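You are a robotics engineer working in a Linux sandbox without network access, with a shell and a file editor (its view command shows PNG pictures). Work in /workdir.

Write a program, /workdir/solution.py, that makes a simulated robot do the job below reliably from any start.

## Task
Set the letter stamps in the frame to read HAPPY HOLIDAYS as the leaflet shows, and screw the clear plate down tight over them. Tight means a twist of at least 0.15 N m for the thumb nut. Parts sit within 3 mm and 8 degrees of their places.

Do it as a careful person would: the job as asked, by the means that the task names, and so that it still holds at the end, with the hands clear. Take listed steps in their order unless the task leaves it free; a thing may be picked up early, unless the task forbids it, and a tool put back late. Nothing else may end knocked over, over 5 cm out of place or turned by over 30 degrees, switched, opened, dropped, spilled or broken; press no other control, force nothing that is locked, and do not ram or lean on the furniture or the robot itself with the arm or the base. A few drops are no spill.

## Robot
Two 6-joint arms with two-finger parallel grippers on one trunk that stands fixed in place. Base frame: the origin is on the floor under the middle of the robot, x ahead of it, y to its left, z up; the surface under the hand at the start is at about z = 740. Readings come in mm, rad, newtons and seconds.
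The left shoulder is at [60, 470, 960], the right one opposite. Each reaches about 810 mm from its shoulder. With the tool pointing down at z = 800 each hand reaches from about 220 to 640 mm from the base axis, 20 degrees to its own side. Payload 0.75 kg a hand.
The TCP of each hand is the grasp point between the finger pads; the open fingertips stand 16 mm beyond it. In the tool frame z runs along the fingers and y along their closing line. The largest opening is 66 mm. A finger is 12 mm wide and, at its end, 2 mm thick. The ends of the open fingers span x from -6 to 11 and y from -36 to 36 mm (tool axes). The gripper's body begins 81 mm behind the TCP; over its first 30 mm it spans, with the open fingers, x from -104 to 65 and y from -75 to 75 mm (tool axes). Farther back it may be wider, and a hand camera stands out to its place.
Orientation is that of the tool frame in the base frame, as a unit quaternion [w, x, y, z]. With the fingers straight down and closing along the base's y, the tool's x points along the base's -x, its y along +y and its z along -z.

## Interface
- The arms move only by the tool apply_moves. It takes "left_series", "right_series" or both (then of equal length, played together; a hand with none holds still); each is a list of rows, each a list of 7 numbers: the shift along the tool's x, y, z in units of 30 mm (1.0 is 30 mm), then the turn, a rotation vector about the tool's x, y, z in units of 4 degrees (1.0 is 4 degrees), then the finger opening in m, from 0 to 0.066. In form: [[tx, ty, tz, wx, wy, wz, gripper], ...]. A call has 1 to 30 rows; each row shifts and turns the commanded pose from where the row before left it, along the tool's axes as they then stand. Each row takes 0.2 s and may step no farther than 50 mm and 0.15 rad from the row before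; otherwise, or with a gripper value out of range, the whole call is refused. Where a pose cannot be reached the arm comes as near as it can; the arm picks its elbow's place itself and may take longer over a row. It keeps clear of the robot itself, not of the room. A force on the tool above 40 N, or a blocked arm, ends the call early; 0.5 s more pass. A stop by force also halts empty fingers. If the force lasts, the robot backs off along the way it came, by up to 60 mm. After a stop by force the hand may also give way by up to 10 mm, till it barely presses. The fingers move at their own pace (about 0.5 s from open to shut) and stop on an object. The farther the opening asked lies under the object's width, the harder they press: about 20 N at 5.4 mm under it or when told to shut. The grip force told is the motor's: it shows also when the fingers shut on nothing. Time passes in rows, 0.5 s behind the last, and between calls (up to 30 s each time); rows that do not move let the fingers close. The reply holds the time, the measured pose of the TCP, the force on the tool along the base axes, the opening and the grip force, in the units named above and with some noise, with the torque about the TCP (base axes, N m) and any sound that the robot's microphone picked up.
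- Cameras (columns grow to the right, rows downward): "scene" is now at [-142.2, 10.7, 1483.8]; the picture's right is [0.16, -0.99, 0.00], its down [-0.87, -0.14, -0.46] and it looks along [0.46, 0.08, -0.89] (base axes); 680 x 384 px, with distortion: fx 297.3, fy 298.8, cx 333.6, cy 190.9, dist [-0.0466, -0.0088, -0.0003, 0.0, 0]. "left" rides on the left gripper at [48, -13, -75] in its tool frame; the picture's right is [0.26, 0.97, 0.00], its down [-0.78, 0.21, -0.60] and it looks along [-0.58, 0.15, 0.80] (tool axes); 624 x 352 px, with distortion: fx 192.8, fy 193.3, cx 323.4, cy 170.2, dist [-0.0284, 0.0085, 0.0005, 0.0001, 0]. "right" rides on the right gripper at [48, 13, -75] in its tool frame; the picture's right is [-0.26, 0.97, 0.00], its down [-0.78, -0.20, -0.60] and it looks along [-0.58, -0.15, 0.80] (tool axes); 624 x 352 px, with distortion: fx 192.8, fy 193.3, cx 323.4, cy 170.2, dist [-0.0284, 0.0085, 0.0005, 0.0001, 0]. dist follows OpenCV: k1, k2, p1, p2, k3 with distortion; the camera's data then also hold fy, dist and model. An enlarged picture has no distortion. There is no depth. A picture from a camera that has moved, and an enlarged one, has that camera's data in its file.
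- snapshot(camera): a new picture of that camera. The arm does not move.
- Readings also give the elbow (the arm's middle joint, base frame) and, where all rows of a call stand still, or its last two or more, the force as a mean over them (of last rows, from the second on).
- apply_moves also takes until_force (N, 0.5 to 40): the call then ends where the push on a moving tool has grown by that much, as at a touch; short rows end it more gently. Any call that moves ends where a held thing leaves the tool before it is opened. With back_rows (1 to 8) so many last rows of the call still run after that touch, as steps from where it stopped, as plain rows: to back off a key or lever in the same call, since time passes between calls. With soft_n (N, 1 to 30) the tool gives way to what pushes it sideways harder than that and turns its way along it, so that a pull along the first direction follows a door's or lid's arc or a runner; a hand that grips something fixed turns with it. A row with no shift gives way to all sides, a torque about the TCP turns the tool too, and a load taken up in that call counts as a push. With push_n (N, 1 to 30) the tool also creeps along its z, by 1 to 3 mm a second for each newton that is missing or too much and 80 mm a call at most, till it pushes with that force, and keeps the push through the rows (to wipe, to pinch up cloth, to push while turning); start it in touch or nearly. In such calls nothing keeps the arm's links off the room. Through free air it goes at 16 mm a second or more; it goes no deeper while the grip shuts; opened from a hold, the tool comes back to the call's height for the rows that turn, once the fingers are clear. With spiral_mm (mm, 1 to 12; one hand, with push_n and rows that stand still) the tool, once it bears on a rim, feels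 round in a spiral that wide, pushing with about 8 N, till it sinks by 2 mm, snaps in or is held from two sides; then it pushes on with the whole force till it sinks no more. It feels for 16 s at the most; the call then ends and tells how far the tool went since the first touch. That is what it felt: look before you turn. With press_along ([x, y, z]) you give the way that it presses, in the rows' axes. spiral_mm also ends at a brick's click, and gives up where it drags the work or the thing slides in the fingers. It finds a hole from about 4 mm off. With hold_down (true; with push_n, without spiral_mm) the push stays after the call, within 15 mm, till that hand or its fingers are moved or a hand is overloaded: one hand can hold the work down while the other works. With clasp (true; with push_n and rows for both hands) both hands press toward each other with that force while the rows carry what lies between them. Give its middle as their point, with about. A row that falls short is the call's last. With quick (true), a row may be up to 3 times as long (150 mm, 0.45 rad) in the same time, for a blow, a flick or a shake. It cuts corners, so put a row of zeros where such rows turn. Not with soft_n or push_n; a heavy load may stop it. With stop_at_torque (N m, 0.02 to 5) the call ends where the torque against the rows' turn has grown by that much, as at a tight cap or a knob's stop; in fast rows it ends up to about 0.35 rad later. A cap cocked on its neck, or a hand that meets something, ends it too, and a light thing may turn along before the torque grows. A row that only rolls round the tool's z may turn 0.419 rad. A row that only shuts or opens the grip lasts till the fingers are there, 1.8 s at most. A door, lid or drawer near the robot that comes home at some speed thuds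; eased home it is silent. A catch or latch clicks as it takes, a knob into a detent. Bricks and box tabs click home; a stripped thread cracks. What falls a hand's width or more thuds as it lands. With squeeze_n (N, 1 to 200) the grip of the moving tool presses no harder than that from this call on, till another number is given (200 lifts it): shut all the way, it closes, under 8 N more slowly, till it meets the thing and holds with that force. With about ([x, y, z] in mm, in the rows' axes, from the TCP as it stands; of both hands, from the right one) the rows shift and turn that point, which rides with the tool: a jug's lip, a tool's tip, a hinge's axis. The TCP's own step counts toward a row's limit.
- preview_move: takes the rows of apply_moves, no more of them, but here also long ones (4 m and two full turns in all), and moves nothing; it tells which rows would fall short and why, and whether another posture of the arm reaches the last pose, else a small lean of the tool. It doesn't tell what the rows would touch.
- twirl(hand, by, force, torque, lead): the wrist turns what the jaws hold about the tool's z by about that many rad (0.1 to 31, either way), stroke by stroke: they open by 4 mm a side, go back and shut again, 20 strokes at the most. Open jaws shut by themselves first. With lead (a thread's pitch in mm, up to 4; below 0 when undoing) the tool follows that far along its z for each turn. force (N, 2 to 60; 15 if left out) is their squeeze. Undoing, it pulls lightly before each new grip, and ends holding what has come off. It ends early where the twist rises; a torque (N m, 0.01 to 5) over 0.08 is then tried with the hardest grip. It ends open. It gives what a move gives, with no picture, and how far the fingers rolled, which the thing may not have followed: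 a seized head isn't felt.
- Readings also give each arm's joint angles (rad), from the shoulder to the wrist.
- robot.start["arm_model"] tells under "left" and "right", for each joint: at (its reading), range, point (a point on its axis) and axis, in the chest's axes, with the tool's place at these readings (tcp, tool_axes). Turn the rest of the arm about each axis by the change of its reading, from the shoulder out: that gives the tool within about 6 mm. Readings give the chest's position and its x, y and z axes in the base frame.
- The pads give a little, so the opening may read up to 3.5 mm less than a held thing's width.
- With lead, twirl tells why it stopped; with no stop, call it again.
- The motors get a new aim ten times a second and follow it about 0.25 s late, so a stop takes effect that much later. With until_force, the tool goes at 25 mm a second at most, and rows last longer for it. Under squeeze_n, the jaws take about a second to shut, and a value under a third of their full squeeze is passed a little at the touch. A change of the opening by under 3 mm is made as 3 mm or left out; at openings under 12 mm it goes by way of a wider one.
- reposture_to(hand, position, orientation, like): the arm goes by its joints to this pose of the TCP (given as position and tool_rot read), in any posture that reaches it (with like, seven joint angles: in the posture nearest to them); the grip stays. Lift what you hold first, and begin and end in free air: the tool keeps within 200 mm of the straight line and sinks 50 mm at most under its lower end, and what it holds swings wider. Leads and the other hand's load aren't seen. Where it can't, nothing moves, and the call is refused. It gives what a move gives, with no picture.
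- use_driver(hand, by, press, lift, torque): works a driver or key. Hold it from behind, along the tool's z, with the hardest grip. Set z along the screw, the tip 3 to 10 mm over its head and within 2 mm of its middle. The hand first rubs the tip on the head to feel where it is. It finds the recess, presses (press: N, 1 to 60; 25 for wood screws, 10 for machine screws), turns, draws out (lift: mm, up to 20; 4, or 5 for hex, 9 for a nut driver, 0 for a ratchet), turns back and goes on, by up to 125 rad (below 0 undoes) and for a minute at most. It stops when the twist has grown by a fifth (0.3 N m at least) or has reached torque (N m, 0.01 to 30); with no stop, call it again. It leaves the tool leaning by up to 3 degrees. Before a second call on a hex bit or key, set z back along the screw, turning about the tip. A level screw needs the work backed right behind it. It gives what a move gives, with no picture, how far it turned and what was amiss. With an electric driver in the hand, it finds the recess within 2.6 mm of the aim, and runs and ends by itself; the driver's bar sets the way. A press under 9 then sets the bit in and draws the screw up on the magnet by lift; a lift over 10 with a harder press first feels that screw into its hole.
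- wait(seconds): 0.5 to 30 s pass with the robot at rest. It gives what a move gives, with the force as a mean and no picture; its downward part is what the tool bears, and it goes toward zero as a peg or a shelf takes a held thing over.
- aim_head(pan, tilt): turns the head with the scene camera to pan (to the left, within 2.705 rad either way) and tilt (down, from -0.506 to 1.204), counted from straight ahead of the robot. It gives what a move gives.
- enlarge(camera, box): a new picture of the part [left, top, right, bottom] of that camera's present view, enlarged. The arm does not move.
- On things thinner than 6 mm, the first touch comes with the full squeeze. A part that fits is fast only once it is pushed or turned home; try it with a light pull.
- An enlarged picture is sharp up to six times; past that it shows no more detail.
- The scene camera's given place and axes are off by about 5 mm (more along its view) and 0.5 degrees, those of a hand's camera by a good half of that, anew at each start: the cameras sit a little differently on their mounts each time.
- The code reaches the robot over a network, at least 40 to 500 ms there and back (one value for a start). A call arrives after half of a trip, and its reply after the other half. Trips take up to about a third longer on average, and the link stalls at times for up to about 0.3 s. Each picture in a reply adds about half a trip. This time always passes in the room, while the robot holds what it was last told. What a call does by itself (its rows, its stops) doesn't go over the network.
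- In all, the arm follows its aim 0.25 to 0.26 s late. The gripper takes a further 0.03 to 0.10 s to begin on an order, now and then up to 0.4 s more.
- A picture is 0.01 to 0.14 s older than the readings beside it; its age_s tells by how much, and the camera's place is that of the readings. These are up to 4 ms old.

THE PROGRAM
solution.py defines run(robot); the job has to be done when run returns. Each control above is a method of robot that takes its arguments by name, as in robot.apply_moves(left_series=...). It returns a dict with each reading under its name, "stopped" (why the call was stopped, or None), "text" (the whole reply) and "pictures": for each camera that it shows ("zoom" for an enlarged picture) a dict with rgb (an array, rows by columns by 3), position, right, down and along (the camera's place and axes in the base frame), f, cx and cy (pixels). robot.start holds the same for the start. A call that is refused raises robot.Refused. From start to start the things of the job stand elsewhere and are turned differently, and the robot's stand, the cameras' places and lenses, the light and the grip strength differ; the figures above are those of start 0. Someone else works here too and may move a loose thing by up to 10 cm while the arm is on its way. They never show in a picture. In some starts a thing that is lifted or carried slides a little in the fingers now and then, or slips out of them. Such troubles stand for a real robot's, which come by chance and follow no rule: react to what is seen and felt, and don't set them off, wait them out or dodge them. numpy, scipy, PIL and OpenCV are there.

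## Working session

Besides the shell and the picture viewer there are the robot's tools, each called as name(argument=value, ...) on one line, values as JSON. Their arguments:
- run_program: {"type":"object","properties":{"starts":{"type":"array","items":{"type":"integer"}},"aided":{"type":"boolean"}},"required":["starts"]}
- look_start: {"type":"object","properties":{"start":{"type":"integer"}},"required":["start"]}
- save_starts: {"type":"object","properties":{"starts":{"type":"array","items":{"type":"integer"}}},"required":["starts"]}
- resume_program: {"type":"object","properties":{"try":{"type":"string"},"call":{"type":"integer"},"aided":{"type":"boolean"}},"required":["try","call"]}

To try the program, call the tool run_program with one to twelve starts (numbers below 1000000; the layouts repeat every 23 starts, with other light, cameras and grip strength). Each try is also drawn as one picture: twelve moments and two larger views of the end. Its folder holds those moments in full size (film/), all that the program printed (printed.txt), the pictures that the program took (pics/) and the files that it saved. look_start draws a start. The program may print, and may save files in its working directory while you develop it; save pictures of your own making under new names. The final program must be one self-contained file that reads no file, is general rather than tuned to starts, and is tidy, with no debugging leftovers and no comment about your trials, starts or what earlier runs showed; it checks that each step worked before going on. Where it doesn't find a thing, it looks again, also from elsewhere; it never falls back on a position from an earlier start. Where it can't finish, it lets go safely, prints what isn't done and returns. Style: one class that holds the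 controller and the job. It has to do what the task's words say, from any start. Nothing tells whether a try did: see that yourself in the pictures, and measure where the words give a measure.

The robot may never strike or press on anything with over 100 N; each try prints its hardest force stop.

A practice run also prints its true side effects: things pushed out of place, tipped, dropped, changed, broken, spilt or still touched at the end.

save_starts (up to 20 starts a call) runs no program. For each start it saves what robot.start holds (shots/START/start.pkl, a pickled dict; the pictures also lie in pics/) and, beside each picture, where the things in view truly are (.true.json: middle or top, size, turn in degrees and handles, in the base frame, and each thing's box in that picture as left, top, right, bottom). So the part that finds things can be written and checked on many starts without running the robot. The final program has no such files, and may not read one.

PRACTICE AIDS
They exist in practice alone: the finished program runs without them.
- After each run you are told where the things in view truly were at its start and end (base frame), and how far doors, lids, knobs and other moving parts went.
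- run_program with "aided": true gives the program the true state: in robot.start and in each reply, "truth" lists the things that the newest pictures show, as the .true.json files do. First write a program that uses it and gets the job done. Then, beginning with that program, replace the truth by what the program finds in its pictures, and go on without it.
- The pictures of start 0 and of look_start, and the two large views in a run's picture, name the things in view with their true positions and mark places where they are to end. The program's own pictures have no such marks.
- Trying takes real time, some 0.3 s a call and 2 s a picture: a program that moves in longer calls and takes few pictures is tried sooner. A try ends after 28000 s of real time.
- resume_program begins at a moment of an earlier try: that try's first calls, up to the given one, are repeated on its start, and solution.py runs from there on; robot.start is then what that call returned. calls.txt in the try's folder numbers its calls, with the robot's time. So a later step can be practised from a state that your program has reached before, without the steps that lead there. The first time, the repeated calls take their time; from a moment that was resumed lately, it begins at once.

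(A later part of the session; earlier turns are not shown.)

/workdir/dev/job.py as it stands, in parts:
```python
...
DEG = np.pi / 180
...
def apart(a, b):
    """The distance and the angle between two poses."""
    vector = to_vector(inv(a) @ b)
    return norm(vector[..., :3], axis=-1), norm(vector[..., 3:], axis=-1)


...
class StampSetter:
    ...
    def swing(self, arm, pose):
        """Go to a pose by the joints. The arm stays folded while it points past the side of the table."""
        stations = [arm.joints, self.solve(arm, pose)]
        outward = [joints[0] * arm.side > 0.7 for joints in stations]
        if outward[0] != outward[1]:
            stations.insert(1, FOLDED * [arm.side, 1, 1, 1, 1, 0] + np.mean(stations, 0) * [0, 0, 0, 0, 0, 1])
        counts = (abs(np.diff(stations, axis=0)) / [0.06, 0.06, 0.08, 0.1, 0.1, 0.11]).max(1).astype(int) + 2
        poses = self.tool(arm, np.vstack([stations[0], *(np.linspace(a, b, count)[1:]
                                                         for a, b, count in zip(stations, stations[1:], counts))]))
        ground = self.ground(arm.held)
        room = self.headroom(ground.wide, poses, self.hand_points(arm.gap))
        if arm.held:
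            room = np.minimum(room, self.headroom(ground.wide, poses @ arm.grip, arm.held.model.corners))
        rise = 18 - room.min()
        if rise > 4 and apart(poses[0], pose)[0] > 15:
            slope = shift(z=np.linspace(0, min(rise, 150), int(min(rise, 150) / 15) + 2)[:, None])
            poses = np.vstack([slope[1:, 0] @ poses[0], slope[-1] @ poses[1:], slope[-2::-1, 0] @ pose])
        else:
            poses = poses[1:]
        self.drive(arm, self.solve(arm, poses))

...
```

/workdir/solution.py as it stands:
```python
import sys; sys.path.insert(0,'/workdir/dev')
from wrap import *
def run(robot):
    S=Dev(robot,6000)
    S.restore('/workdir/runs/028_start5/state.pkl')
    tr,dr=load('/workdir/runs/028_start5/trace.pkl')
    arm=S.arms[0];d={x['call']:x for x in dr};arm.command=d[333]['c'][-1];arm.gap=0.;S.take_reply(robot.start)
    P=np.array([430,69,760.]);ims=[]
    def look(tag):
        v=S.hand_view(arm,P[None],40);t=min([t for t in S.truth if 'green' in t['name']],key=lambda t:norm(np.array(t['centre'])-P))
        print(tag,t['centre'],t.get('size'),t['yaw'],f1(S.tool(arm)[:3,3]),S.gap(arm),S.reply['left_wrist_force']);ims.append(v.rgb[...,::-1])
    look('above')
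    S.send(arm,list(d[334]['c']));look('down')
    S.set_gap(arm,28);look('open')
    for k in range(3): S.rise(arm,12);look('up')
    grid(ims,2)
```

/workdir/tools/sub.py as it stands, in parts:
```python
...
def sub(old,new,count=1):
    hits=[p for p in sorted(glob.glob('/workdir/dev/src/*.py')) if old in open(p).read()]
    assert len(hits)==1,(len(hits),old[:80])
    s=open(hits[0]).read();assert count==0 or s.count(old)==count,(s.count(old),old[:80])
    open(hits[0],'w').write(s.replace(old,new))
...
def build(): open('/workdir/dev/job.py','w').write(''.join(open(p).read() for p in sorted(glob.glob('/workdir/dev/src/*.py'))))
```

```bash
cd /workdir; cat dev/src/60_handle.py; cat tools/sub.py; cat dev/sol_dev.py; cat dev/wrap.py
```

```text
    # ---------------------------------------------------------------- handling

    def reach_to(self, arm, pose, across):
        self.glide(arm, pose)
        self.settle(arm, pose, across)

    def rise(self, arm, height=HOVER):
        self.glide(arm, shift(z=height) @ self.tool(arm), free=False)

    def grip(self, arm, pose, width, least):
        """Come straight down to a pose from above it, and shut the fingers on something between these widths."""
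        arm.gap = width + 10
        self.reach_to(arm, shift(z=HOVER - 10) @ pose, 1.5)
        self.glide(arm, pose, 5.0)
        self.check(apart(self.tool(arm), pose)[0] < 6, "the fingers are held up")
        self.settle(arm, pose, 0.9)
        self.check(least - 4 < self.set_gap(arm, 0.0) < width + 3, "the fingers have missed it")

    def let_go(self, arm):
        arm.held = None
        if arm.gap == 0:
            self.set_gap(arm, min(self.gap(arm) + 11, 66))
        self.rise(arm)

    def approach(self, thing, step):
        """Bring a hand over the planned grasp on a resting part, or without one to a view of it. Returns the arm."""
        arm = step.arm if step else self.nearer_arm(thing.pose[1, 3])
        poses = [shift(z=HOVER) @ step.pose] if step else self.viewpoints(arm, thing.pose[:3, 3], 1)
        self.check(len(poses), "it is out of reach")
        self.free_hands()
        arm.gap = 56.0
        self.travel(arm, poses[0])
        return arm

    def look_at(self, view, thing, radius):
        """Measure a resting part in a hand's view; it is lost if it is not there."""
        thing.misses = 0 if self.inspect(view, thing, radius) else thing.misses + 1
        if thing.misses:
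            self.lose(thing)
        self.check(not thing.misses, "it is not where it was")

    def look_at_grip(self, arm):
        return self.inspect_grip(self.hand_view(arm, apply(arm.held.pose, arm.held.model.corners), 8), arm)

    def pick(self, thing, goals):
        """Look at a resting part from close by, and lift it by the grasp that suits its way to a goal."""
        step = self.plan(thing, goals)
        for looks in range(4):
            arm, before = self.approach(thing, step), thing.pose
            self.look_at(self.hand_view(arm, apply(thing.pose, thing.model.corners), 14), thing, 14)
            distance, angle = apart(before, thing.pose)
            if looks and distance < 5 and angle < 8 * DEG:
                step.pose = thing.pose @ inv(before) @ step.pose
            else:
                step = self.plan(thing, goals)
            self.check(step, "no grasp leads to its place")
            if step.arm is arm and apart(self.tool(arm), step.pose)[1] < 22 * DEG:
                self.grip(arm, step.pose, step.width, thing.model.width)
                arm.held, arm.grip, thing.seat = thing, inv(self.tool(arm)) @ thing.pose, None
                self.rise(arm)
                return self.check(self.look_at_grip(arm), "it is not to be seen in the fingers")
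        self.check(False, "no grasp holds good")

    def put_down(self, arm, pose):
        """Set the held part on the table."""
        self.look_at_grip(arm)
        self.reach_to(arm, shift(z=5) @ pose @ inv(arm.grip), 1.2)
        self.glide(arm, shift(z=-2) @ pose @ inv(arm.grip), 2.5, free=False)
        thing = arm.held
        thing.pose = shift(*(thing.pose - pose)[:2, 3]) @ pose
        self.let_go(arm)

    def free_hands(self):
        """Put what the hands hold on a free patch of table, just as it hangs."""
        for arm in self.arms:
            if arm.held:
                rest = shift(*-arm.held.pose[:3, 3]) @ arm.held.pose
                rest[2, 3] = -apply(rest, arm.held.model.corners)[:, 2].min()
                poses = self.stops(arm.held, [rest], np.vstack([STOP_PLACES, ASIDE_PLACES]), room=25)
                costs = self.strain(arm, poses @ inv(arm.grip), self.ground(arm.held), self.gap(arm), np.pi / 2)
                self.travel(arm, shift(z=HOVER) @ poses[costs.argmin()] @ inv(arm.grip))
                self.put_down(arm, poses[costs.argmin()])

    def carry(self, thing, goals, height):
        """Bring a part over one of its goals, setting it down for a new grasp as needed. Returns the arm and that goal."""
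        for _ in range(5):
            if not self.holder(thing):
                self.pick(thing, goals)
            step = self.plan(thing, goals)
            if not step:
                self.free_hands()
                continue
            self.travel(step.arm, shift(z=height if step.final else HOVER) @ step.pose @ inv(step.arm.grip))
            if step.final:
                return step.arm, step.pose
            self.put_down(step.arm, step.pose)
        self.check(False, "no grasp leads to its place")

    def loose_parts(self):
        return [part for part in self.parts if part.seat is None and part.pose is not None]

    def aside_poses(self, part, keep_clear=()):
        return self.stops(part, part.model.rests[:1], ASIDE_PLACES, keep_clear, 45)

    def set_aside(self, part, keep_clear=()):
        self.put_down(*self.carry(part, self.aside_poses(part, keep_clear), HOVER))

    def choose(self, parts, goals):
        """The loose one of these parts that is easiest to bring to a goal. Its neighbours are moved if need be."""
        loose = [part for part in parts if part.seat is None]
        self.check(loose, "there is none left")
        for part in loose:
            if self.holder(part):
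                return part
        for _ in range(4):
            steps = [self.plan(part, goals) for part in loose]
            if any(steps):
                return loose[np.argmin([step.cost if step else np.inf for step in steps])]
            spot = loose[0].pose[:3, 3]
            near = [part for part in self.loose_parts() if part is not loose[0]
                    and norm(part.pose[:3, 3] - spot) < 70 + part.model.radius and self.plan(part, self.aside_poses(part, spot))]
            if not near:
                break
            self.set_aside(min(near, key=lambda part: norm(part.pose[:3, 3] - spot) - part.model.radius), spot)
        return loose[0]

    # ---------------------------------------------------------------- bringing the frame near

    def draw_frame(self, post, path):
        """Take the frame by a post and draw it along a path, as far as one grasp lasts."""
        ways, leans = np.reshape(np.meshgrid(np.arange(0, 360, 15) * DEG, np.arange(-20, 41, 10) * DEG), (2, -1))
        grasps, ground = shift(post, 0, 7.5) @ turn("z", ways) @ self.pinch(leans, 3.5), self.ground(self.frame)
        costs = np.array([self.strain(arm, path[:, None] @ grasps, ground, 20) for arm in self.arms])
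        costs = np.maximum.accumulate(costs, 1)
        pull = np.diff(apply(path[[0, -1]], [post, 0, 0])[:, 0], axis=0)[0]
        sideways = abs((path[len(path) // 2] @ grasps)[:, :3, 0] @ pull / norm(pull))
        i, k = np.unravel_index((np.minimum(costs, 20).mean(1) + 2 * sideways).argmin(), costs[:, 0].shape)
        arm, grasp, path = self.arms[i], grasps[k], path[np.isfinite(costs[i, :, k])]
        self.check(len(path) > 1, "no hand reaches the post")
        arm.gap = 56.0
        self.travel(arm, shift(z=HOVER + 15) @ path[0] @ grasp)
        self.look_at_post(arm, post, 12)
        path = self.frame.pose @ inv(path[0]) @ path
        self.grip(arm, path[0] @ grasp, 16, 16)
        fine = np.array([a @ from_vector(to_vector(inv(a) @ b) * share) for a, b in zip(path, path[1:]) for share in (0.5, 1)])
        self.lose(self.frame)
        self.drive(arm, self.solve(arm, fine @ grasp), free=False)
        self.adopt(self.frame, Bag(pose=self.tool(arm) @ inv(grasp), votes=0))
        self.let_go(arm)
        self.look_at_post(arm, post, 20)

    def look_at_post(self, arm, post, radius):
        self.inspect_frame(self.hand_view(arm, apply(self.frame.pose, oblong(130, 90, 0, post / 2)), radius), post, radius)

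    def haul_frame(self, near_enough):
        """Bring the frame to its work place, or as near as it will go, first setting aside the parts in its way."""
        area = np.reshape(np.meshgrid(np.linspace(-115, 115, 24), np.linspace(-45, 45, 10), [0]), (3, -1)).T
        for _ in range(20):
            off = self.off_work_place(self.frame.pose)
            stages = self.plan_haul() if off > near_enough else []
            if not stages or self.off_work_place(stages[-1][1][-1]) > off - 5:
                return
            self.free_hands()
            swept = apply(np.vstack([path for _, path in stages]), area).reshape(-1, 3)
            in_way = next((part for part in self.loose_parts() if norm(swept[:, :2] - part.pose[:2, 3], axis=1).min() < 25
                           and self.plan(part, self.aside_poses(part, swept))), None)
            if in_way:
                self.set_aside(in_way, swept)
            else:
                self.draw_frame(*stages[0])

    # ---------------------------------------------------------------- setting parts in the frame

    @staticmethod
    def seats(model, places):
        spins = turn("z", np.arange(0, 2 * np.pi - 0.01, model.period))
        return (shift(*np.transpose(places))[:, None] @ spins).reshape(-1, 4, 4)

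    def seated_at(self, place):
        return next((part for part in self.parts if part.seat is not None and norm(part.seat[:3, 3] - place) < 1), None)

    def look_at_seat(self, arm, thing, seat, radius):
        """Measure the frame around a seat in it, and the part in the fingers if there is one. Returns the view."""
        corners = thing.model.corners
        view = self.hand_view(arm, np.vstack([apply(thing.pose, corners), apply(self.frame.pose @ seat, corners)]), 28)
        if arm.held:
            self.check(self.inspect_grip(view, arm), "it is not to be seen in the fingers")
        self.inspect_frame(view, seat[0, 3], radius)
        return view

    def line_up(self, arm, seat, height):
        """Hold the part so far above its seat, lined up by eye. Returns the tool's pose with the part seated.

        The aim lies a little toward the shoulder, as the hand strays outward going down; it wanders while the part sticks.
        """
        aim = turn("z", arm.joints[0]) @ (shift(-0.5) @ turn("z", 2.4 * self.sticks) @ [0.7 * (self.sticks % 5) ** 0.5, 0, 0, 1])
        for radius, across in ((8, 1.2), (3, 0.6)):
            self.look_at_seat(arm, arm.held, seat, radius)
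            choices = shift(*aim[:3]) @ self.frame.pose @ self.seats(arm.held.model, [seat[:3, 3]]) @ inv(arm.grip)
            distances, angles = apart(self.tool(arm), shift(z=height) @ choices)
            seated = choices[angles.argmin()]
            self.check(angles.min() < 16 * DEG and self.within(self.solve(arm, seated), 0.04), "it has turned in the fingers")
            if distances[angles.argmin()] > 3:
                self.glide(arm, shift(z=height) @ seated, 5.0)
            self.settle(arm, shift(z=height) @ seated, across, 0.6 * across / arm.held.model.radius)
            self.check(apart(self.tool(arm), shift(z=height) @ seated)[0] < 6, "it is held up")
        return seated

    def confirm_seat(self, arm, part):
        """Look at a part on the frame, and count it as set if it sits in one of its seats."""
        self.look_at(self.look_at_seat(arm, part, inv(self.frame.pose) @ part.pose, 7), part, 6)
        seats = self.seats(part.model, part.model.places)
        off = to_vector(inv(self.frame.pose @ seats) @ part.pose)
        off = np.c_[norm(off[:, :2], axis=1), abs(off[:, 2]), norm(off[:, 3:5], axis=1), abs(off[:, 5])]
        part.seat = next(iter(seats[(off < part.model.play).all(1)]), None)

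    def clear_frame(self):
        """Look at each loose part that lies on the frame, and take it off unless it sits in its seat."""
        for part in self.loose_parts():
            if not self.holder(part) and (abs((inv(self.frame.pose) @ part.pose)[:2, 3]) < [120, 50]).all():
                self.confirm_seat(self.approach(part, self.plan(part, self.aside_poses(part))), part)
                if part.seat is None:
                    self.set_aside(part)

    def set_part(self, parts, place):
        """Set one of these parts at a place in the frame, unless one sits there."""
        self.clear_frame()
        if self.seated_at(place):
            return
        if self.plate.seat is None:
            self.haul_frame(70)
        model = parts[0].model
        goals = self.frame.pose @ self.seats(model, [place])
        part = self.choose(parts, goals)
        arm, goal = self.carry(part, goals, model.descent[0] + 17)
        seated = self.line_up(arm, inv(self.frame.pose) @ goal, model.descent[0])
        self.sticks += 1
        for height in model.descent[1:]:
            self.glide(arm, shift(z=height) @ seated, 2.5, free=False)
            self.check(self.tool(arm)[2, 3] - seated[2, 3] < height + 6.3, "it does not go down")
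        self.sticks = 0
        self.let_go(arm)
        self.confirm_seat(arm, part)
        self.check(self.seated_at(place), "it does not sit right")

    # ---------------------------------------------------------------- screwing the nuts down

    def over_nut(self, arm, nut, roll, aside=0.0):
        """The tool on a nut's flats from straight above, with the wrist rolled about so far."""
        flats = np.array([way for way, _ in nut.model.sides])
        poses = shift(*nut.pose[:3, 3]) @ turn("z", heading(nut.pose)) @ flats @ self.pinch(0, 4, aside)
        return poses[abs(self.solve(arm, poses)[:, 5] - roll).argmin()]

    def take_nut(self, arm, nut, roll, aside=0.0):
        """Look at a nut on its stud, note where the frame has crept to with it, and shut the fingers on it."""
        self.look_at(self.hand_view(arm, apply(nut.pose, nut.model.corners), 14), nut, 8)
        seen = nut.pose
        self.adopt(self.frame, Bag(pose=shift(*(seen - self.frame.pose @ nut.seat)[:2, 3]) @ self.frame.pose, votes=0))
        nut.pose = seen
        pose = self.over_nut(arm, nut, roll, aside)
        distance, angle = apart(self.tool(arm), pose)
        if distance > 3 or angle > 3 * DEG:
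            self.glide(arm, pose, 6.0)
        self.settle(arm, pose, 0.9, 2 * DEG)
        self.check(abs(self.set_gap(arm, 0.0) - nut.model.width) < 3.5, "the fingers have missed it")

    def run_down(self, arm, nut):
        """Turn a nut stroke by stroke till it bears on the plate, or will go no farther."""
        stroke, snug = 10 * nut.model.period, False
        for _ in range(14):
            self.take_nut(arm, nut, -stroke / 2)
            left, was_snug = nut.pose[2, 3] - NUT_HOME, snug
            if left > 5:
                self.glide(arm, shift(z=-1.5) @ self.tool(arm), free=False)
            snug = self.roll(arm, stroke, 0.3 if left > 2 and not was_snug else 0.07, stop_at_torque=0.1)
            self.set_gap(arm, nut.model.width + 13)
            if snug:
                self.anchor(arm)
            if snug and (left < 2.5 or was_snug):
                return
            self.roll(arm, -stroke / 2 - arm.joints[5], 0.4)
        self.check(False, "the nut does not run down")

    def tighten(self, arm, nut):
        """Take a nut in the middle of the pads and wind up the twist on it in small steps. Returns the most that it bore."""
        self.take_nut(arm, nut, min(arm.joints[5], 2.0), 3.2)
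        most = 0.0
        for _ in range(20):
            stopped = self.roll(arm, 0.012, 0.1)
            most = max(most, self.twist(arm))
            if stopped or most > 1.5 * TIGHT or self.twist(arm) < most - 0.13:
                break
        self.set_gap(arm, nut.model.width + 13)
        self.anchor(arm)
        return most

    def screw_on(self, place):
        """Set a nut on a stud and screw it down tight."""
        self.set_part(self.nuts, place)
        nut = self.seated_at(place)
        strains = [self.strain(arm, self.over_nut(arm, nut, 0)[None], self.ground(nut), nut.model.width)[0] for arm in self.arms]
        arm = self.arms[np.argmin(strains)] if np.isfinite(min(strains)) else self.nearer_arm(nut.pose[1, 3])
        arm.gap = nut.model.width + 13
        self.travel(arm, shift(z=HOVER) @ self.over_nut(arm, nut, -5 * nut.model.period))
        self.run_down(arm, nut)
        twists = []
        while len(twists) < 4 and max(twists, default=0) < 1.3 * TIGHT:
            twists.append(self.tighten(arm, nut))
        self.check(max(twists) >= TIGHT, "the nut does not get tight")
        self.rise(arm)
        self.confirm_seat(arm, nut)
        self.check(nut.seat is not None and nut.pose[2, 3] < NUT_HOME + 3, "the nut is not down")
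        self.twists[place] = max(twists)
import glob
def sub(old,new,count=1):
    hits=[p for p in sorted(glob.glob('/workdir/dev/src/*.py')) if old in open(p).read()]
    assert len(hits)==1,(len(hits),old[:80])
    s=open(hits[0]).read();assert count==0 or s.count(old)==count,(s.count(old),old[:80])
    open(hits[0],'w').write(s.replace(old,new))
def method(name,new):
    """replace a whole method (with decorator) by new text"""
    import re
    for p in sorted(glob.glob('/workdir/dev/src/*.py')):
        s=open(p).read();m=re.search(r'(    @staticmethod\n)?    def '+name+r'\(.*?\n(?=\n    (def |@|# -)|\n*\Z|\n\ndef )',s,re.S)
        if m:
            new=new.strip('\n');s=s[:m.start()]+(new+'\n' if new else '')+s[m.end()+(0 if new else 1):];open(p,'w').write(s);return
    raise KeyError(name)
def build(): open('/workdir/dev/job.py','w').write(''.join(open(p).read() for p in sorted(glob.glob('/workdir/dev/src/*.py'))))
import sys; sys.path.insert(0,'/workdir/dev')
from wrap import *
def run(robot):
    S=Dev(robot,6000)
    S.do_job()
    S.dump()
"""development wrapper: logging subclass"""
import sys,os,faulthandler,traceback; sys.path.insert(0,'/workdir/dev')
from dv import *
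def f1(x): return np.round(np.asarray(x,float),1).tolist()
def PT(T): return 'None' if T is None else f"{f1(T[:3,3])} y{heading(T)/DEG:.1f} t{np.arccos(np.clip(T[2,2],-1,1))/DEG:.1f}"
class Dev(StampSetter):
    def __init__(s,robot,limit=3000):
        faulthandler.dump_traceback_later(limit,exit=True)
        s.out=open('log.txt','w');s.n=0;s.calls=0;os.makedirs('ov',exist_ok=True);s.tag='';s.truth=[];s.trace=[];s.drives=[]
        st=dict(robot.start)
        if 'left' not in st.get('pictures',{}) or st.get('time_s',0)>0:
            n=int(os.getcwd().split('start')[-1].split('_')[0]);o=load(f'/workdir/shots/{n}/start.pkl');st={**o,**st,'pictures':o['pictures'],'arm_model':o['arm_model']}
        class Count:
            start=st;Refused=robot.Refused
            def __getattr__(c,k):
                def f(**kw):
                    s.calls+=1;r=getattr(robot,k)(**kw)
                    if r.get('truth'): s.truth=r['truth']
                    if k in('apply_moves','twirl','wait','reposture_to'): s.trace.append((s.calls,k,kw,{a:b for a,b in r.items() if a not in('pictures','text','truth')}))
                    if r.get('stopped'): s.log('STOPPED',k,r['stopped'][:90])
                    if 'sound' in r['text'] or 'heard' in r['text']: s.log('SOUND',[l for l in r['text'].split('\n') if 'sound' in l or 'heard' in l])
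                    return r
                return f
        super().__init__(Count())
    def log(s,*a): print(f"[{s.calls} {s.reply['time_s']:.0f}s]",*a,file=s.out,flush=True)
    def match(s,view,model,guesses,radius,others,slack,coarse=1):
        r=super().match(view,model,guesses,radius,others,slack,coarse);s.lastmatch=(view,model,r,others,guesses)
        if view.fingers:
            s.n+=1;g=guesses[len(guesses)//2]
            s.log(f"  m{s.n}",getattr(model,'name','fingers'),f"{r.score:.2f}",*([PT(r.pose),'d',f1(r.pose[:3,3]-g[:3,3]),f"{apart(r.pose,g)[1]/DEG:.1f}"]+(['v',f1(r.votes)] if r.votes.any() else [])+s.true(model,r.pose) if r.score else []))
            cv2.imwrite(f'ov/{s.n}.jpg',draw(s,view,[(model,r.pose if r.score else g)],others))
            pickle.dump((view.rgb,view.pose,view.f,view.centre,getattr(model,'name','fingers'),guesses,radius,slack,[(getattr(o.model,'name',None),o.pose) for o in others],s.reply.get('left_finger_gap'),s.reply.get('right_finger_gap')),open(f'ov/{s.n}.pkl','wb'))
        return r
    def survey(s):
        old=[t.pose for t in s.things];super().survey()
        s.log('SURVEY','; '.join(f"{t.model.name} {PT(t.pose)}" for t,o in zip(s.things,old) if t.pose is None or o is None or norm(o-t.pose)>3))
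        s.n+=1;cv2.imwrite(f'ov/{s.n}.jpg',draw(s,s.ov,[(t.model,t.pose) for t in s.things if t.pose is not None],gamma=1));s.log(f'  overview m{s.n}')
    def overview(s): s.ov=super().overview();return s.ov
    def settle(s,arm,pose,*a,**k):
        c=s.calls;e0=pose[:3,3]-s.tool(arm)[:3,3];r=super().settle(arm,pose,*a,**k)
        s.log('  settle',s.calls-c,f1(e0),'->',f1(pose[:3,3]-s.tool(arm)[:3,3]),f"{apart(pose,s.tool(arm))[1]/DEG:.2f}");return r
    def dump(s,name='state.pkl'):
        pickle.dump(dict(arms=[{k:([id(t) for t in s.things].index(id(v)) if k=='held' and v else v) for k,v in vars(a).items()} for a in s.arms],things=[{k:v for k,v in vars(t).items() if k!='model'} for t in s.things],rest={k:v for k,v in vars(s).items() if isinstance(v,np.ndarray)},calls=s.calls),open(name,'wb'))
    def restore(s,name):
        d=load(name)
        for a,v in zip(s.arms,d['arms']):
            if v['drag'].shape!=(4,6): v.pop('drag')
            vars(a).update(v);a.held=s.things[a.held] if a.held else None
        for t,v in zip(s.things,d['things']): vars(t).update(v)
        vars(s).update(d['rest'])
    def true(s,model,T):
        if not s.truth or not hasattr(model,'name'): return []
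        key=COL[model.name[-1]] if model.glyph is not None else model.name.split()[-1]
        c=[t for t in s.truth if key in t['name'] and 'centre' in t]
        if not c: return []
        t=min(c,key=lambda t:norm(np.array(t['centre'])-T[:3,3]));return ['TRUE',f1(t['centre']),t.get('yaw')]
    def send(s,arm,commands):
        c0,q0,t0=arm.command,arm.joints,s.reply['time_s'];super().send(arm,commands)
        s.drives.append(dict(call=s.calls,arm=arm.name,c0=c0,q0=q0,t0=t0,c=np.array(commands),q=arm.joints,t=s.reply['time_s'],held=arm.held and arm.held.model.name,free=s.free))
    free=False
    def drive(s,arm,path,free=True):
        s.free=free;super().drive(arm,path,free);s.free=False
    def plan(s,thing,goals):
        t=time.time();p=super().plan(thing,goals);T=p and (p.pose@inv(p.arm.grip) if p.arm.held else p.pose)
        s.log(' plan',thing.model.name,*([p.arm.name,'lean %.0f'%(np.arccos(min(1,-T[2,2]))/DEG*np.sign(-T[2,0])),getattr(p,'final','depth %.1f w%.0f'%(16.5-(inv(T)@thing.pose)[2,3],getattr(p,'width',0))),PT(p.pose) if p.arm.held else '',np.round(s.solve(p.arm,T),2).tolist()] if p else ['NONE']),'%.1fs'%(time.time()-t));return p
    def glide(s,arm,pose,step=8.,free=True):
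        super().glide(arm,pose,step,free)
        if step<=2.5: s.log("  sink",step,"miss",f1(s.tool(arm)[:3,3]-pose[:3,3]),'F',s.reply[arm.name+'_wrist_force'])
    def confirm_seat(s,arm,part):
        super().confirm_seat(arm,part);T=inv(s.frame.pose)@part.pose;s.log(' SEAT',part.model.name,part.seat is not None,PT(T))
    def seek(s,t): s.log(' SEEK',t.model.name,PT(t.last));super().seek(t);s.log(' SOUGHT',PT(t.pose))
    def roll(s,arm,angle,step,**k):
        r=super().roll(arm,angle,step,**k)
        if arm.gap==0: s.log('  roll %.2f q %.3f T %.2f'%(angle,arm.joints[5],s.twist(arm)),s.gap(arm),f1(s.tool(arm)[:3,3]),r)
        return r
    def take_nut(s,arm,nut,*a):
        r=super().take_nut(arm,nut,*a);s.log(" NUT left %.1f"%(nut.pose[2,3]-NUT_HOME),PT(nut.pose),s.true(nut.model,nut.pose),s.true(s.frame.model,s.frame.pose));return r
    def tighten(s,arm,nut):
        r=super().tighten(arm,nut);s.log(' TIGHT %.2f'%r);return r
    def set_gap(s,arm,gap):
        r=super().set_gap(arm,gap);s.log('  gap',gap and round(gap),r,s.reply[arm.name+'_gripper_force']);return r
    def inspect_grip(s,view,arm):
        g=arm.grip;r=super().inspect_grip(view,arm);v=to_vector(arm.grip@inv(g));s.log('  grip',r,f1(arm.grip[:3,3]),'moved',f1(arm.grip[:3,3]-g[:3,3]),f1(v[3:]/DEG));return r
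    def check(s,c,trouble):
        if not c: s.log('!!! TROUBLE',trouble)
        super().check(c,trouble)
    def attempt(s,step,*a):
        s.log('=====',step.__name__,*[(x[0].model.name if isinstance(x,list) else x) for x in a]);s.dump(f'state{s.calls}.pkl')
        try: return super().attempt(step,*a)
        finally: pickle.dump((s.trace,s.drives),open('trace.pkl','wb'))
    def draw_frame(s,post,path):
        s.log(' DRAW',post,len(path),PT(path[0]),'->',PT(path[-1]));super().draw_frame(post,path);s.log(' DRAWN',PT(s.frame.pose))
    def calibrate_arms(s):
        super().calibrate_arms()
        for a in s.arms: s.log(a.name,'off',a.offsets/DEG,'mount',to_vector(inv(a.told_mount)@a.mount)*[1,1,1,57,57,57])
        s.log('head',to_vector(inv(s.head)@s.head_error@s.head)*[1,1,1,57,57,57],[PT(t.pose) for t in s.fixtures])
```

```bash
cd /workdir; cp -r dev/src dev/src_ctx7; cat > /tmp/e.py <<'E'
import sys; sys.path.insert(0,'/workdir/tools')
from sub import *
sub("""        rise = 18 - room.min()
        if rise > 4 and apart(poses[0], pose)[0] > 15:
""","""        distance, angle = apart(poses[0], pose)
        rise = 18 + 16 * min(angle, 1.2) - room.min()
        if rise > 4 and (distance > 15 or angle > 15 * DEG):
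""")
build()
E
python3 /tmp/e.py; cat dev/q7.py; cat dev/dv.py; cat tools/tr.py; cat tools/lg.sh; cp dev/job.py solution.py; ls runs | tail -20; du -sh runs; df -h /workdir
```

```text
from dv import *
import re
S=bare();m=S.nut_model();F=shift(z=0)@turn('x',np.pi)
def views(run,name):
    for l in open(f'/workdir/runs/{run}/log.txt'):
        g=re.search(r' m(\d+) '+name+r' (0\.\d+) \[([^\]]*)\]',l)
        if g and float(g[2])>.45: yield int(g[1]),float(g[2]),np.array(eval(g[3]))
MOD={'frame':S.frame_model(),'rack':S.rack_model(),'tray':S.tray_model(),'leaflet':S.leaflet_model(),'clear plate':S.plate_model(),'thumb nut':m,**{f'stamp {l}':S.stamp_model(l) for l in LETTERS}}
def case(run,n):
    v,name,G,radius,slack,oth,lg,rg=rv(f'/workdir/runs/{run}/ov/{n}.pkl')
    others=[Bag(model=MOD[a] if a else S.finger_model(lg if T[1,3]>-1e9 and abs(lg-0)>=0 and v.pose[1,3]>-1e9 and LEFT(v,T) else rg),pose=T) for a,T in oth];v.fingers=others[-1:]
    return v,G,radius,slack,others
def LEFT(v,T): return (inv(T)@v.pose)[1,3]<0
if __name__=='__main__':
  out=[]
  for run in ['028_start6','028_start4','028_start9','026_start11','026_start2']:
    rows=[]
    for n,sc,p in list(views(run,'thumb nut')):
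        if not (p[2]<760 or run=='028_start6' and 244<n<316 and n%3==0 or n%7==0): continue
        v,G,radius,slack,others=case(run,n)
        a=S.match(v,m,G,radius,others,slack);b=S.match(v,m,a.pose@F@turn('z',np.array([-15,-7,0,7])*DEG),3,others,RESTING)
        rows.append(f"{n}:{a.score:.2f}/{b.score:.2f}@{a.pose[2,3]:.0f}/{b.pose[2,3]:.0f}")
    print(run,*rows)
import sys,pickle,json,glob,time; sys.path.insert(0,'/workdir/dev')
from job import *
np.set_printoptions(precision=2,suppress=True,linewidth=200)
def VO(p,pose=None): return bare().view_of(p,StampSetter.camera_pose(p) if pose is None else pose)
def load(f): return pickle.load(open(f,'rb'))
def bare(): return StampSetter.__new__(StampSetter)
def draw(S,view,items,others=(),sc=1,crop=None,gamma=.75):
    im=cv2.resize((255*(view.rgb[...,::-1]/255.)**gamma).astype(np.uint8),None,fx=sc,fy=sc,interpolation=cv2.INTER_CUBIC);A=[]
    for m,T in items:
        _,px,_=S.outline(view,m,T,others);A.append(px)
        for u in px: cv2.circle(im,tuple(np.round(((u+.5)*sc-.5)*16).astype(int)),14,(0,0,255),-1,cv2.LINE_AA,4)
    if crop:
        c=S.project(view,items[0][1][:3,3])[0]*sc
        im=cv2.getRectSubPix(im,(crop,crop) if np.isscalar(crop) else crop,(float(np.round(c[0])),float(np.round(c[1]))))
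    return im
def grid(ims,cols,out='/workdir/view/a.png'):
    h=max(i.shape[0] for i in ims);w=max(i.shape[1] for i in ims);M=np.zeros(((len(ims)+cols-1)//cols*h,cols*w,3),np.uint8)
    for k,i in enumerate(ims): M[k//cols*h:k//cols*h+i.shape[0],k%cols*w:k%cols*w+i.shape[1]]=i
    cv2.imwrite(out,M)
def truth(s): return json.load(open(glob.glob(f'/workdir/shots/{s}/pics/*scene.true.json')[0]))['things']
def mosaic(s,f=1250):
    pics=[load(f'/workdir/runs/005_start{s}/t{i}.pkl')['pic'] for i in range(6)]
    lo=np.min([(-p['cx']*f/p['f'],-p['cy']*f/p['f']) for p in pics],0);hi=np.max([((680-p['cx'])*f/p['f'],(384-p['cy'])*f/p['f']) for p in pics],0)
    size=tuple((hi-lo).astype(int));out=np.zeros((size[1],size[0],3),np.uint8)
    for p in pics:
        k=f/p['f'];M=np.array([[k,0,-p['cx']*k-lo[0]],[0,k,-p['cy']*k-lo[1]]])
        cv2.warpAffine(np.ascontiguousarray(p['rgb']),M,size,out,cv2.INTER_LINEAR,cv2.BORDER_TRANSPARENT)
    return VO(dict(pics[0],rgb=out,f=f,cx=-lo[0],cy=-lo[1]))
def topdown(pics,k=1.3):
    pose=shift(*pics[0]['position'])@turn('z',-np.pi/2)@turn('x',np.pi);f=k*(pose[2,3]-TABLE)
    c=np.array([(700-pose[1,3])*k,(880-pose[0,3])*k]);size=(int(1400*k),int(700*k));K=np.array([[f,0,c[0]],[0,f,c[1]],[0,0,1]])
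    out=np.zeros((size[1],size[0],3),np.uint8)+np.median(pics[1]['rgb'].reshape(-1,3),0).astype(np.uint8)
    for p in pics:
        v=VO(p);Kp=np.array([[v.f,0,v.centre[0]],[0,v.f,v.centre[1]],[0,0,1]])
        cv2.warpPerspective(np.ascontiguousarray(p['rgb']),K@pose[:3,:3].T@v.pose[:3,:3]@inv(Kp),size,out,cv2.INTER_LINEAR,cv2.BORDER_TRANSPARENT)
    return VO(dict(rgb=out,f=f,cx=c[0],cy=c[1]),pose)
COL=dict(H='green',A='red',P='pink',Y='brown',O='orange',L='purple',I='yellow',D='blue',S='teal')
def furnish(S):
    mk=lambda m:Bag(model=m,pose=None,votes=np.zeros(4),score=0)
    S.frame,S.rack,S.tray,S.leaflet,S.plate=[mk(f()) for f in(S.frame_model,S.rack_model,S.tray_model,S.leaflet_model,S.plate_model)]
    S.stamps=[mk(S.stamp_model(l)) for l,_,_ in POCKETS];S.nuts=[mk(S.nut_model()) for _ in STUDS]
    S.things=[S.frame,S.rack,S.tray,S.leaflet,S.plate]+S.stamps+S.nuts
def fixed_view(S,s):
    v=topdown([load(f'/workdir/runs/005_start{s}/t{i}.pkl')['pic'] for i in range(6)])
    F=[t for t in truth(s) if 'frame' in t['name']][0];T0=shift(*F['centre'][:2],756.5)@turn('z',F['yaw']*DEG);m=S.frame_model()
    T=S.match(v,m,np.array([T0]),30,[],np.array([10,10,10,.004,.004,.2])).pose
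    for _ in range(2): T,sc=S.fit(v,m,T,[],np.array([10,10,10,.002,.002,.2]))
    v.pose=shift(*(T0-T)[:3,3])@v.pose
    return v,(T0-T)[:3,3],to_vector(T@inv(T0))[3:]/DEG,sc
def rv(f):
    d=load(f);rgb,pose,fo,c=d[:4]
    return bare().view_of(dict(rgb=rgb,f=fo,cx=c[0],cy=c[1]),pose),*d[4:]
def pic(f):
    p=json.load(open(f+'.json'));p['rgb']=cv2.imread(f+'.png')[...,::-1].copy();return p
def scat(x,y,c=None,title='',w=400,h=300):
    im=np.full((h,w,3),255,np.uint8);x=np.array(x,float);y=np.array(y,float);c=np.zeros(len(x)) if c is None else np.array(c,float)
    x0,x1,y0,y1=x.min(),x.max()+1e-9,y.min(),y.max()+1e-9;U=lambda a:int(40+(a-x0)/(x1-x0)*(w-50));V=lambda a:int(h-20-(a-y0)/(y1-y0)*(h-40))
    for lo,hi,ax in((x0,x1,0),(y0,y1,1)):
        st=10**np.floor(np.log10((hi-lo)/2.5));st*=1 if (hi-lo)/st<8 else 2 if (hi-lo)/st<14 else 5
        for t in np.arange(np.ceil(lo/st)*st,hi,st):
            cv2.line(im,*(((U(t),0),(U(t),h-20)) if ax==0 else ((40,V(t)),(w,V(t)))),(215,215,215));cv2.putText(im,'%g'%round(t,4),(U(t)-8,h-5) if ax==0 else (2,V(t)+4),0,.38,(0,0,0))
    col=cv2.applyColorMap(np.uint8(255*(c-c.min())/(np.ptp(c)+1e-9))[None],cv2.COLORMAP_JET)[0]
    for a,b,k in zip(x,y,col): cv2.circle(im,(U(a),V(b)),2,k.tolist(),-1)
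    cv2.putText(im,title,(45,12),0,.45,(0,0,0));return im
import sys,glob,re
for d in [d for a in sys.argv[1:] for d in sorted(glob.glob(f'/workdir/runs/{a}*'))]:
    L=open(d+'/log.txt').read().split('\n');print('#',d.split('/')[-1],L[-2][:16],open(d+'/printed.txt').read()[-400:].strip(),'grip',next((l.split()[-1] for l in L if 'gap 0.0' in l),''))
    step=''
    for l in L:
        if '=====' in l: step=l.split('=====')[1][:28].replace('set_part','').strip()
        if re.search('TROUBLE|SEEK|SOUGHT|SOUND|STOPPED',l) and 'torque grew' not in l: print('  ',step,'|',l[:150].replace('!!! TROUBLE ',''))
    print('   tight',[l.split()[-1] for l in L if 'TIGHT' in l])
#!/bin/bash
# lg.sh run from to [exclude]
awk -F'[][ ]+' -v a=$2 -v b=$3 '{n=$2+0} n>=a && n<=b' /workdir/runs/$1/log.txt | grep -v -E "${4:-^$}" | sed -E 's/ v \[[^]]*\]//; s/ [0-9]+s\]/]/' | cut -c1-170
025_start11
025_start7
026_start10
026_start11
026_start2
026_start3
026_start4
026_start5
026_start6
026_start7
026_start8
026_start9
027_start9
028_start4
028_start5
028_start6
028_start7
028_start8
028_start9
029_start5
5.2G	runs
Filesystem      Size  Used Avail Use% Mounted on
/dev/vda        252G  6.6G   75G   9% /
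```

run_program(starts=[31,28])

```text
start 31: the program ran to its end; ended at 1537 s after 764 calls; force stops 0; side effects: none; picture: runs/030_start31/film.png
truly, at the start (base frame, mm): stamp frame middle [545.0, 15.0, 764.0], turned -1.0 degrees; red letter stamp middle [412.0, 94.0, 755.0], turned 165.0 degrees; red letter stamp middle [600.0, 304.0, 764.0], turned -90.0 degrees; blue letter stamp middle [600.0, 256.0, 764.0], turned -90.0 degrees; green letter stamp middle [313.0, 215.0, 755.0], turned -94.0 degrees; green letter stamp middle [392.0, 416.0, 755.0], turned -171.0 degrees; yellow letter stamp middle [550.0, 304.0, 764.0], turned -90.0 degrees; purple letter stamp middle [550.0, 256.0, 764.0], turned -90.0 degrees; orange letter stamp middle [518.0, 131.0, 755.0], turned 144.0 degrees; pink letter stamp middle [640.0, 314.0, 755.0], turned 119.0 degrees; pink letter stamp middle [500.0, 304.0, 764.0], turned -90.0 degrees; teal letter stamp middle [500.0, 256.0, 764.0], turned -90.0 degrees; brown letter stamp middle [662.0, 150.0, 755.0], turned 139.0 degrees; brown letter stamp middle [423.0, -277.0, 755.0], turned 25.0 degrees; clear keeper plate middle [591.0, -263.0, 774.0], turned -94.0 degrees; thumb nut middle [394.0, -164.0, 747.0], turned 100.0 degrees
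truly, at the end (base frame, mm): stamp frame middle [351.0, 32.0, 764.0], turned 87.0 degrees; red letter stamp middle [373.0, 62.0, 757.0], turned 87.0 degrees; red letter stamp middle [330.0, 12.0, 757.0], turned 87.0 degrees; blue letter stamp middle [372.0, 41.0, 757.0], turned 87.0 degrees; green letter stamp middle [367.0, -43.0, 757.0], turned 88.0 degrees; green letter stamp middle [329.0, -10.0, 757.0], turned 87.0 degrees; yellow letter stamp middle [371.0, 20.0, 757.0], turned 88.0 degrees; purple letter stamp middle [370.0, -1.0, 757.0], turned 87.0 degrees; orange letter stamp middle [368.0, -22.0, 757.0], turned -93.0 degrees; pink letter stamp middle [332.0, 54.0, 757.0], turned 87.0 degrees; pink letter stamp middle [331.0, 32.0, 757.0], turned 88.0 degrees; teal letter stamp middle [375.0, 104.0, 757.0], turned 87.0 degrees; brown letter stamp middle [374.0, 83.0, 757.0], turned 87.0 degrees; brown letter stamp middle [333.0, 74.0, 757.0], turned 87.0 degrees; clear keeper plate middle [351.0, 32.0, 786.0], turned 87.0 degrees; thumb nut middle [356.0, 131.0, 784.0], turned 3.0 degrees
Done. Twist on the nuts: 0.25 N m, 0.23 N m

start 28: the program ran to its end; ended at 1494 s after 753 calls; force stops 0; side effects: none; picture: runs/030_start28/film.png
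truly, at the start (base frame, mm): stamp frame middle [492.0, 59.0, 764.0], turned 80.0 degrees; red letter stamp middle [613.0, 489.0, 755.0], turned 105.0 degrees; red letter stamp middle [600.0, 354.0, 764.0], turned -90.0 degrees; blue letter stamp middle [600.0, 306.0, 764.0], turned -90.0 degrees; green letter stamp middle [322.0, 211.0, 755.0], turned 18.0 degrees; green letter stamp middle [662.0, 211.0, 755.0], turned 161.0 degrees; yellow letter stamp middle [550.0, 354.0, 764.0], turned -90.0 degrees; purple letter stamp middle [550.0, 306.0, 764.0], turned -90.0 degrees; orange letter stamp middle [621.0, 111.0, 755.0], turned 36.0 degrees; pink letter stamp middle [345.0, 286.0, 755.0], turned 15.0 degrees; pink letter stamp middle [500.0, 354.0, 764.0], turned -90.0 degrees; teal letter stamp middle [500.0, 306.0, 764.0], turned -90.0 degrees; brown letter stamp middle [395.0, 178.0, 755.0], turned -153.0 degrees; brown letter stamp middle [543.0, -109.0, 763.0], turned -44.0 degrees; clear keeper plate middle [603.0, -218.0, 774.0], turned -96.0 degrees; thumb nut middle [307.0, -34.0, 747.0], turned 122.0 degrees
truly, at the end (base frame, mm): stamp frame middle [330.0, 37.0, 764.0], turned 84.0 degrees; red letter stamp middle [353.0, 66.0, 757.0], turned 84.0 degrees; red letter stamp middle [308.0, 18.0, 757.0], turned 84.0 degrees; blue letter stamp middle [351.0, 45.0, 757.0], turned 84.0 degrees; green letter stamp middle [341.0, -39.0, 757.0], turned 84.0 degrees; green letter stamp middle [306.0, -2.0, 757.0], turned 84.0 degrees; yellow letter stamp middle [349.0, 24.0, 757.0], turned -97.0 degrees; purple letter stamp middle [346.0, 3.0, 757.0], turned 84.0 degrees; orange letter stamp middle [343.0, -18.0, 757.0], turned 84.0 degrees; pink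 letter stamp middle [312.0, 60.0, 757.0], turned 83.0 degrees; pink letter stamp middle [310.0, 39.0, 757.0], turned 83.0 degrees; teal letter stamp middle [358.0, 108.0, 757.0], turned 84.0 degrees; brown letter stamp middle [315.0, 81.0, 757.0], turned 83.0 degrees; brown letter stamp middle [356.0, 87.0, 757.0], turned 84.0 degrees; clear keeper plate middle [329.0, 37.0, 786.0], turned -96.0 degrees; thumb nut middle [341.0, 136.0, 784.0], turned 131.0 degrees
Done. Twist on the nuts: 0.25 N m, 0.26 N m
```

View /workdir/runs/030_start31/film.png

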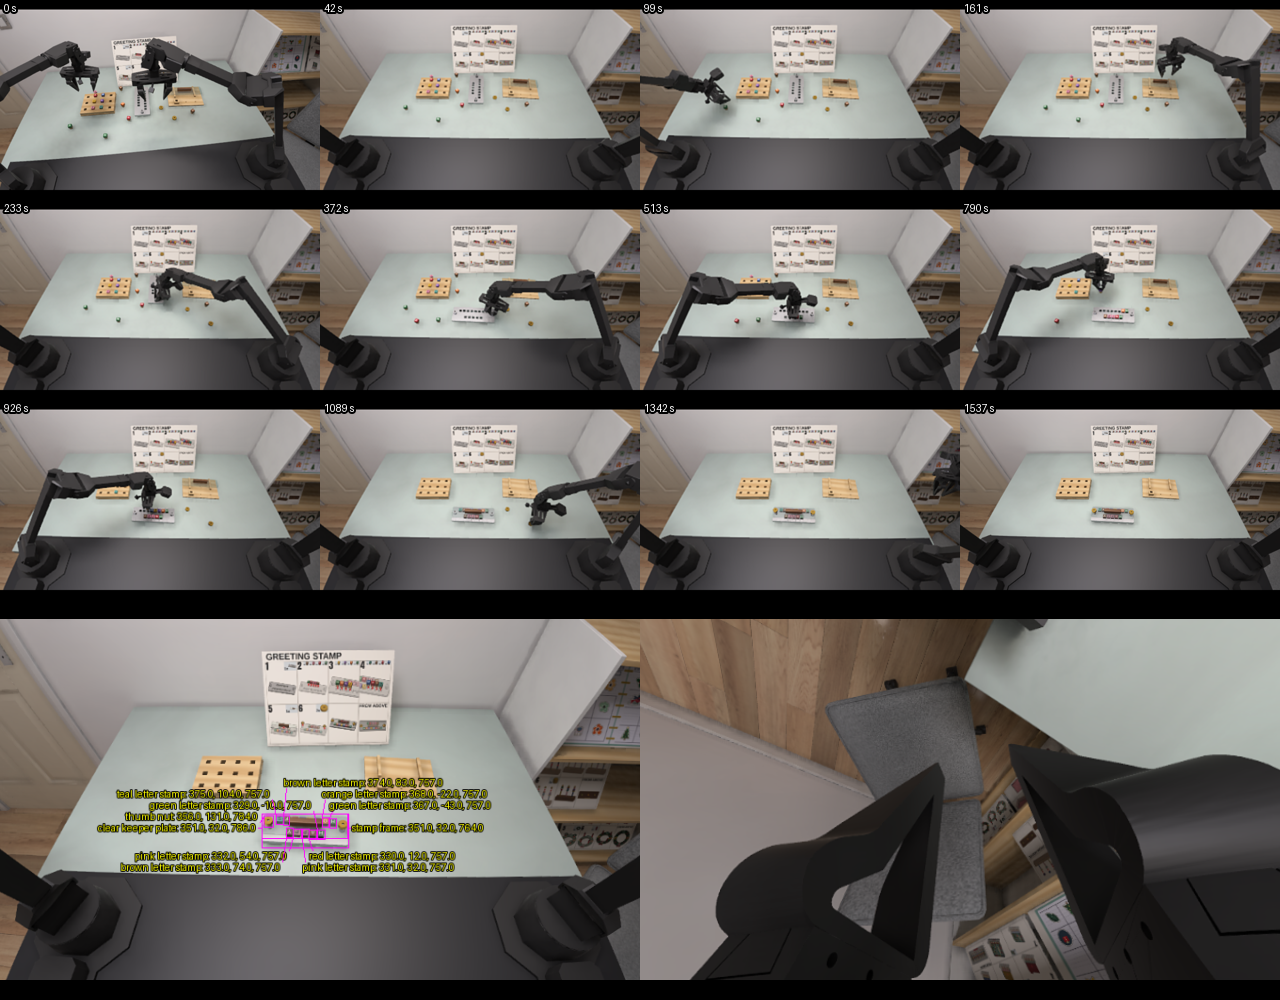

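```bash
cd /workdir; cp solution.py dev/sol_safe1.py; ls runs/030_start31 runs/030_start31/film; ls runs/030_start31/pics | wc -l
```

```text
runs/030_start31:
calls.txt
film
film.png
pics
printed.txt
solution.py

runs/030_start31/film:
00_0s.png
01_42s.png
02_99s.png
03_161s.png
04_233s.png
05_372s.png
06_513s.png
07_790s.png
08_926s.png
09_1089s.png
10_1342s.png
11_1537s.png
344
```

```bash
cd /workdir; grep -n -E " m(7[3-9]|20[2-7]|21[7-9]|22[0-2]) " runs/028_start4/log.txt | sed -E 's/ v \[[^]]*\]//' | cut -c1-170; cd dev; cat ovs.py; python3 ovs.py 028_start4 3 74 75 203 204 218 219
```

```text
196:[278 522s]   m73 frame 0.69 [335.2, 57.9, 757.4] y-80.3 t0.0 d [0.2, -0.0, -0.1] 0.2 TRUE [332.0, 58.0, 764.0] -81.0
197:[278 522s]   m74 stamp A 0.53 [351.6, 81.4, 764.8] y-78.4 t0.5 d [0.8, -0.0, 1.1] 2.4 TRUE [349.0, 82.0, 757.0] -81.0
198:[278 522s]   m75 stamp A 0.65 [352.8, 80.3, 766.3] y-80.6 t19.4 d [2.0, -1.1, 2.6] 30.5 TRUE [349.0, 82.0, 757.0] -81.0
202:[282 528s]   m76 frame 0.64 [335.3, 57.9, 757.4] y-80.2 t0.0 d [0.1, 0.0, -0.1] 0.2 TRUE [332.0, 58.0, 764.0] -81.0
203:[282 528s]   m77 frame 0.64 [335.3, 57.9, 757.4] y-80.2 t0.0 d [0.1, -0.0, -0.1] 0.2 TRUE [332.0, 58.0, 764.0] -81.0
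204:[282 528s]   m78 frame 0.64 [335.3, 57.9, 757.4] y-80.2 t0.0 d [0.1, 0.0, -0.1] 0.2 TRUE [332.0, 58.0, 764.0] -81.0
205:[282 528s]   m79 stamp A 0.51 [352.9, 80.2, 765.1] y-81.0 t18.0 d [0.1, -0.0, -1.2] 1.5 TRUE [349.0, 82.0, 757.0] -81.0
489:[473 816s]   m202 stamp D 0.45 [316.5, 45.9, 783.8] y-80.9 t3.4 d [-0.1, 0.1, -0.6] 3.3 TRUE [314.0, 46.0, 776.0] -80.0
490:[473 816s]   m203 stamp D 0.51 [316.5, 46.5, 784.6] y-79.7 t6.9 d [-0.2, 0.7, 0.2] 6.7 TRUE [314.0, 46.0, 776.0] -80.0
491:[473 816s]   m204 stamp D 0.63 [319.3, 41.4, 779.5] y-79.8 t19.6 d [2.7, -4.3, -4.8] 58.6 TRUE [314.0, 46.0, 776.0] -80.0
493:[473 816s]   m205 frame 0.63 [334.9, 58.4, 757.5] y-80.6 t0.0 d [-0.3, 0.2, 0.0] 1.4 TRUE [333.0, 58.0, 764.0] -81.0
494:[473 816s]   m206 frame 0.63 [334.9, 58.4, 757.5] y-80.6 t0.0 d [-0.1, 0.2, 0.0] 0.1 TRUE [333.0, 58.0, 764.0] -81.0
495:[473 816s]   m207 frame 0.63 [334.9, 58.4, 757.5] y-80.6 t0.0 d [-0.3, 0.2, 0.0] 1.4 TRUE [333.0, 58.0, 764.0] -81.0
520:[498 856s]   m217 stamp D 0.55 [316.8, 44.4, 779.7] y-80.9 t3.4 d [0.7, -1.1, -3.0] 3.3 TRUE [314.0, 46.0, 774.0] -80.0
521:[498 856s]   m218 stamp D 0.55 [316.8, 44.4, 779.7] y-80.9 t3.4 d [0.7, -1.1, -3.0] 3.3 TRUE [314.0, 46.0, 774.0] -80.0
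522:[498 856s]   m219 stamp D 0.64 [317.9, 40.7, 777.6] y-80.1 t19.2 d [1.7, -4.9, -5.1] 59.3 TRUE [314.0, 46.0, 774.0] -80.0
524:[498 856s]   m220 frame 0.64 [335.1, 58.1, 757.4] y-80.5 t0.0 d [-0.1, 0.0, -0.1] 1.5 TRUE [333.0, 58.0, 764.0] -81.0
525:[498 856s]   m221 frame 0.64 [335.1, 58.1, 757.4] y-80.5 t0.0 d [0.2, 0.1, -0.1] 0.0 TRUE [333.0, 58.0, 764.0] -81.0
526:[498 856s]   m222 frame 0.64 [335.1, 58.1, 757.4] y-80.5 t0.0 d [-0.1, 0.0, -0.1] 1.5 TRUE [333.0, 58.0, 764.0] -81.0
from dv import *
run=sys.argv[1];ims=[]
for n in sys.argv[3:]:
    im=cv2.imread(f'/workdir/runs/{run}/ov/{n}.jpg');k=624/im.shape[1];im=cv2.resize(im,None,fx=k,fy=k,interpolation=cv2.INTER_AREA);cv2.putText(im,n,(4,16),0,.55,(0,255,255),2);ims.append(im)
grid(ims,int(sys.argv[2]))
```

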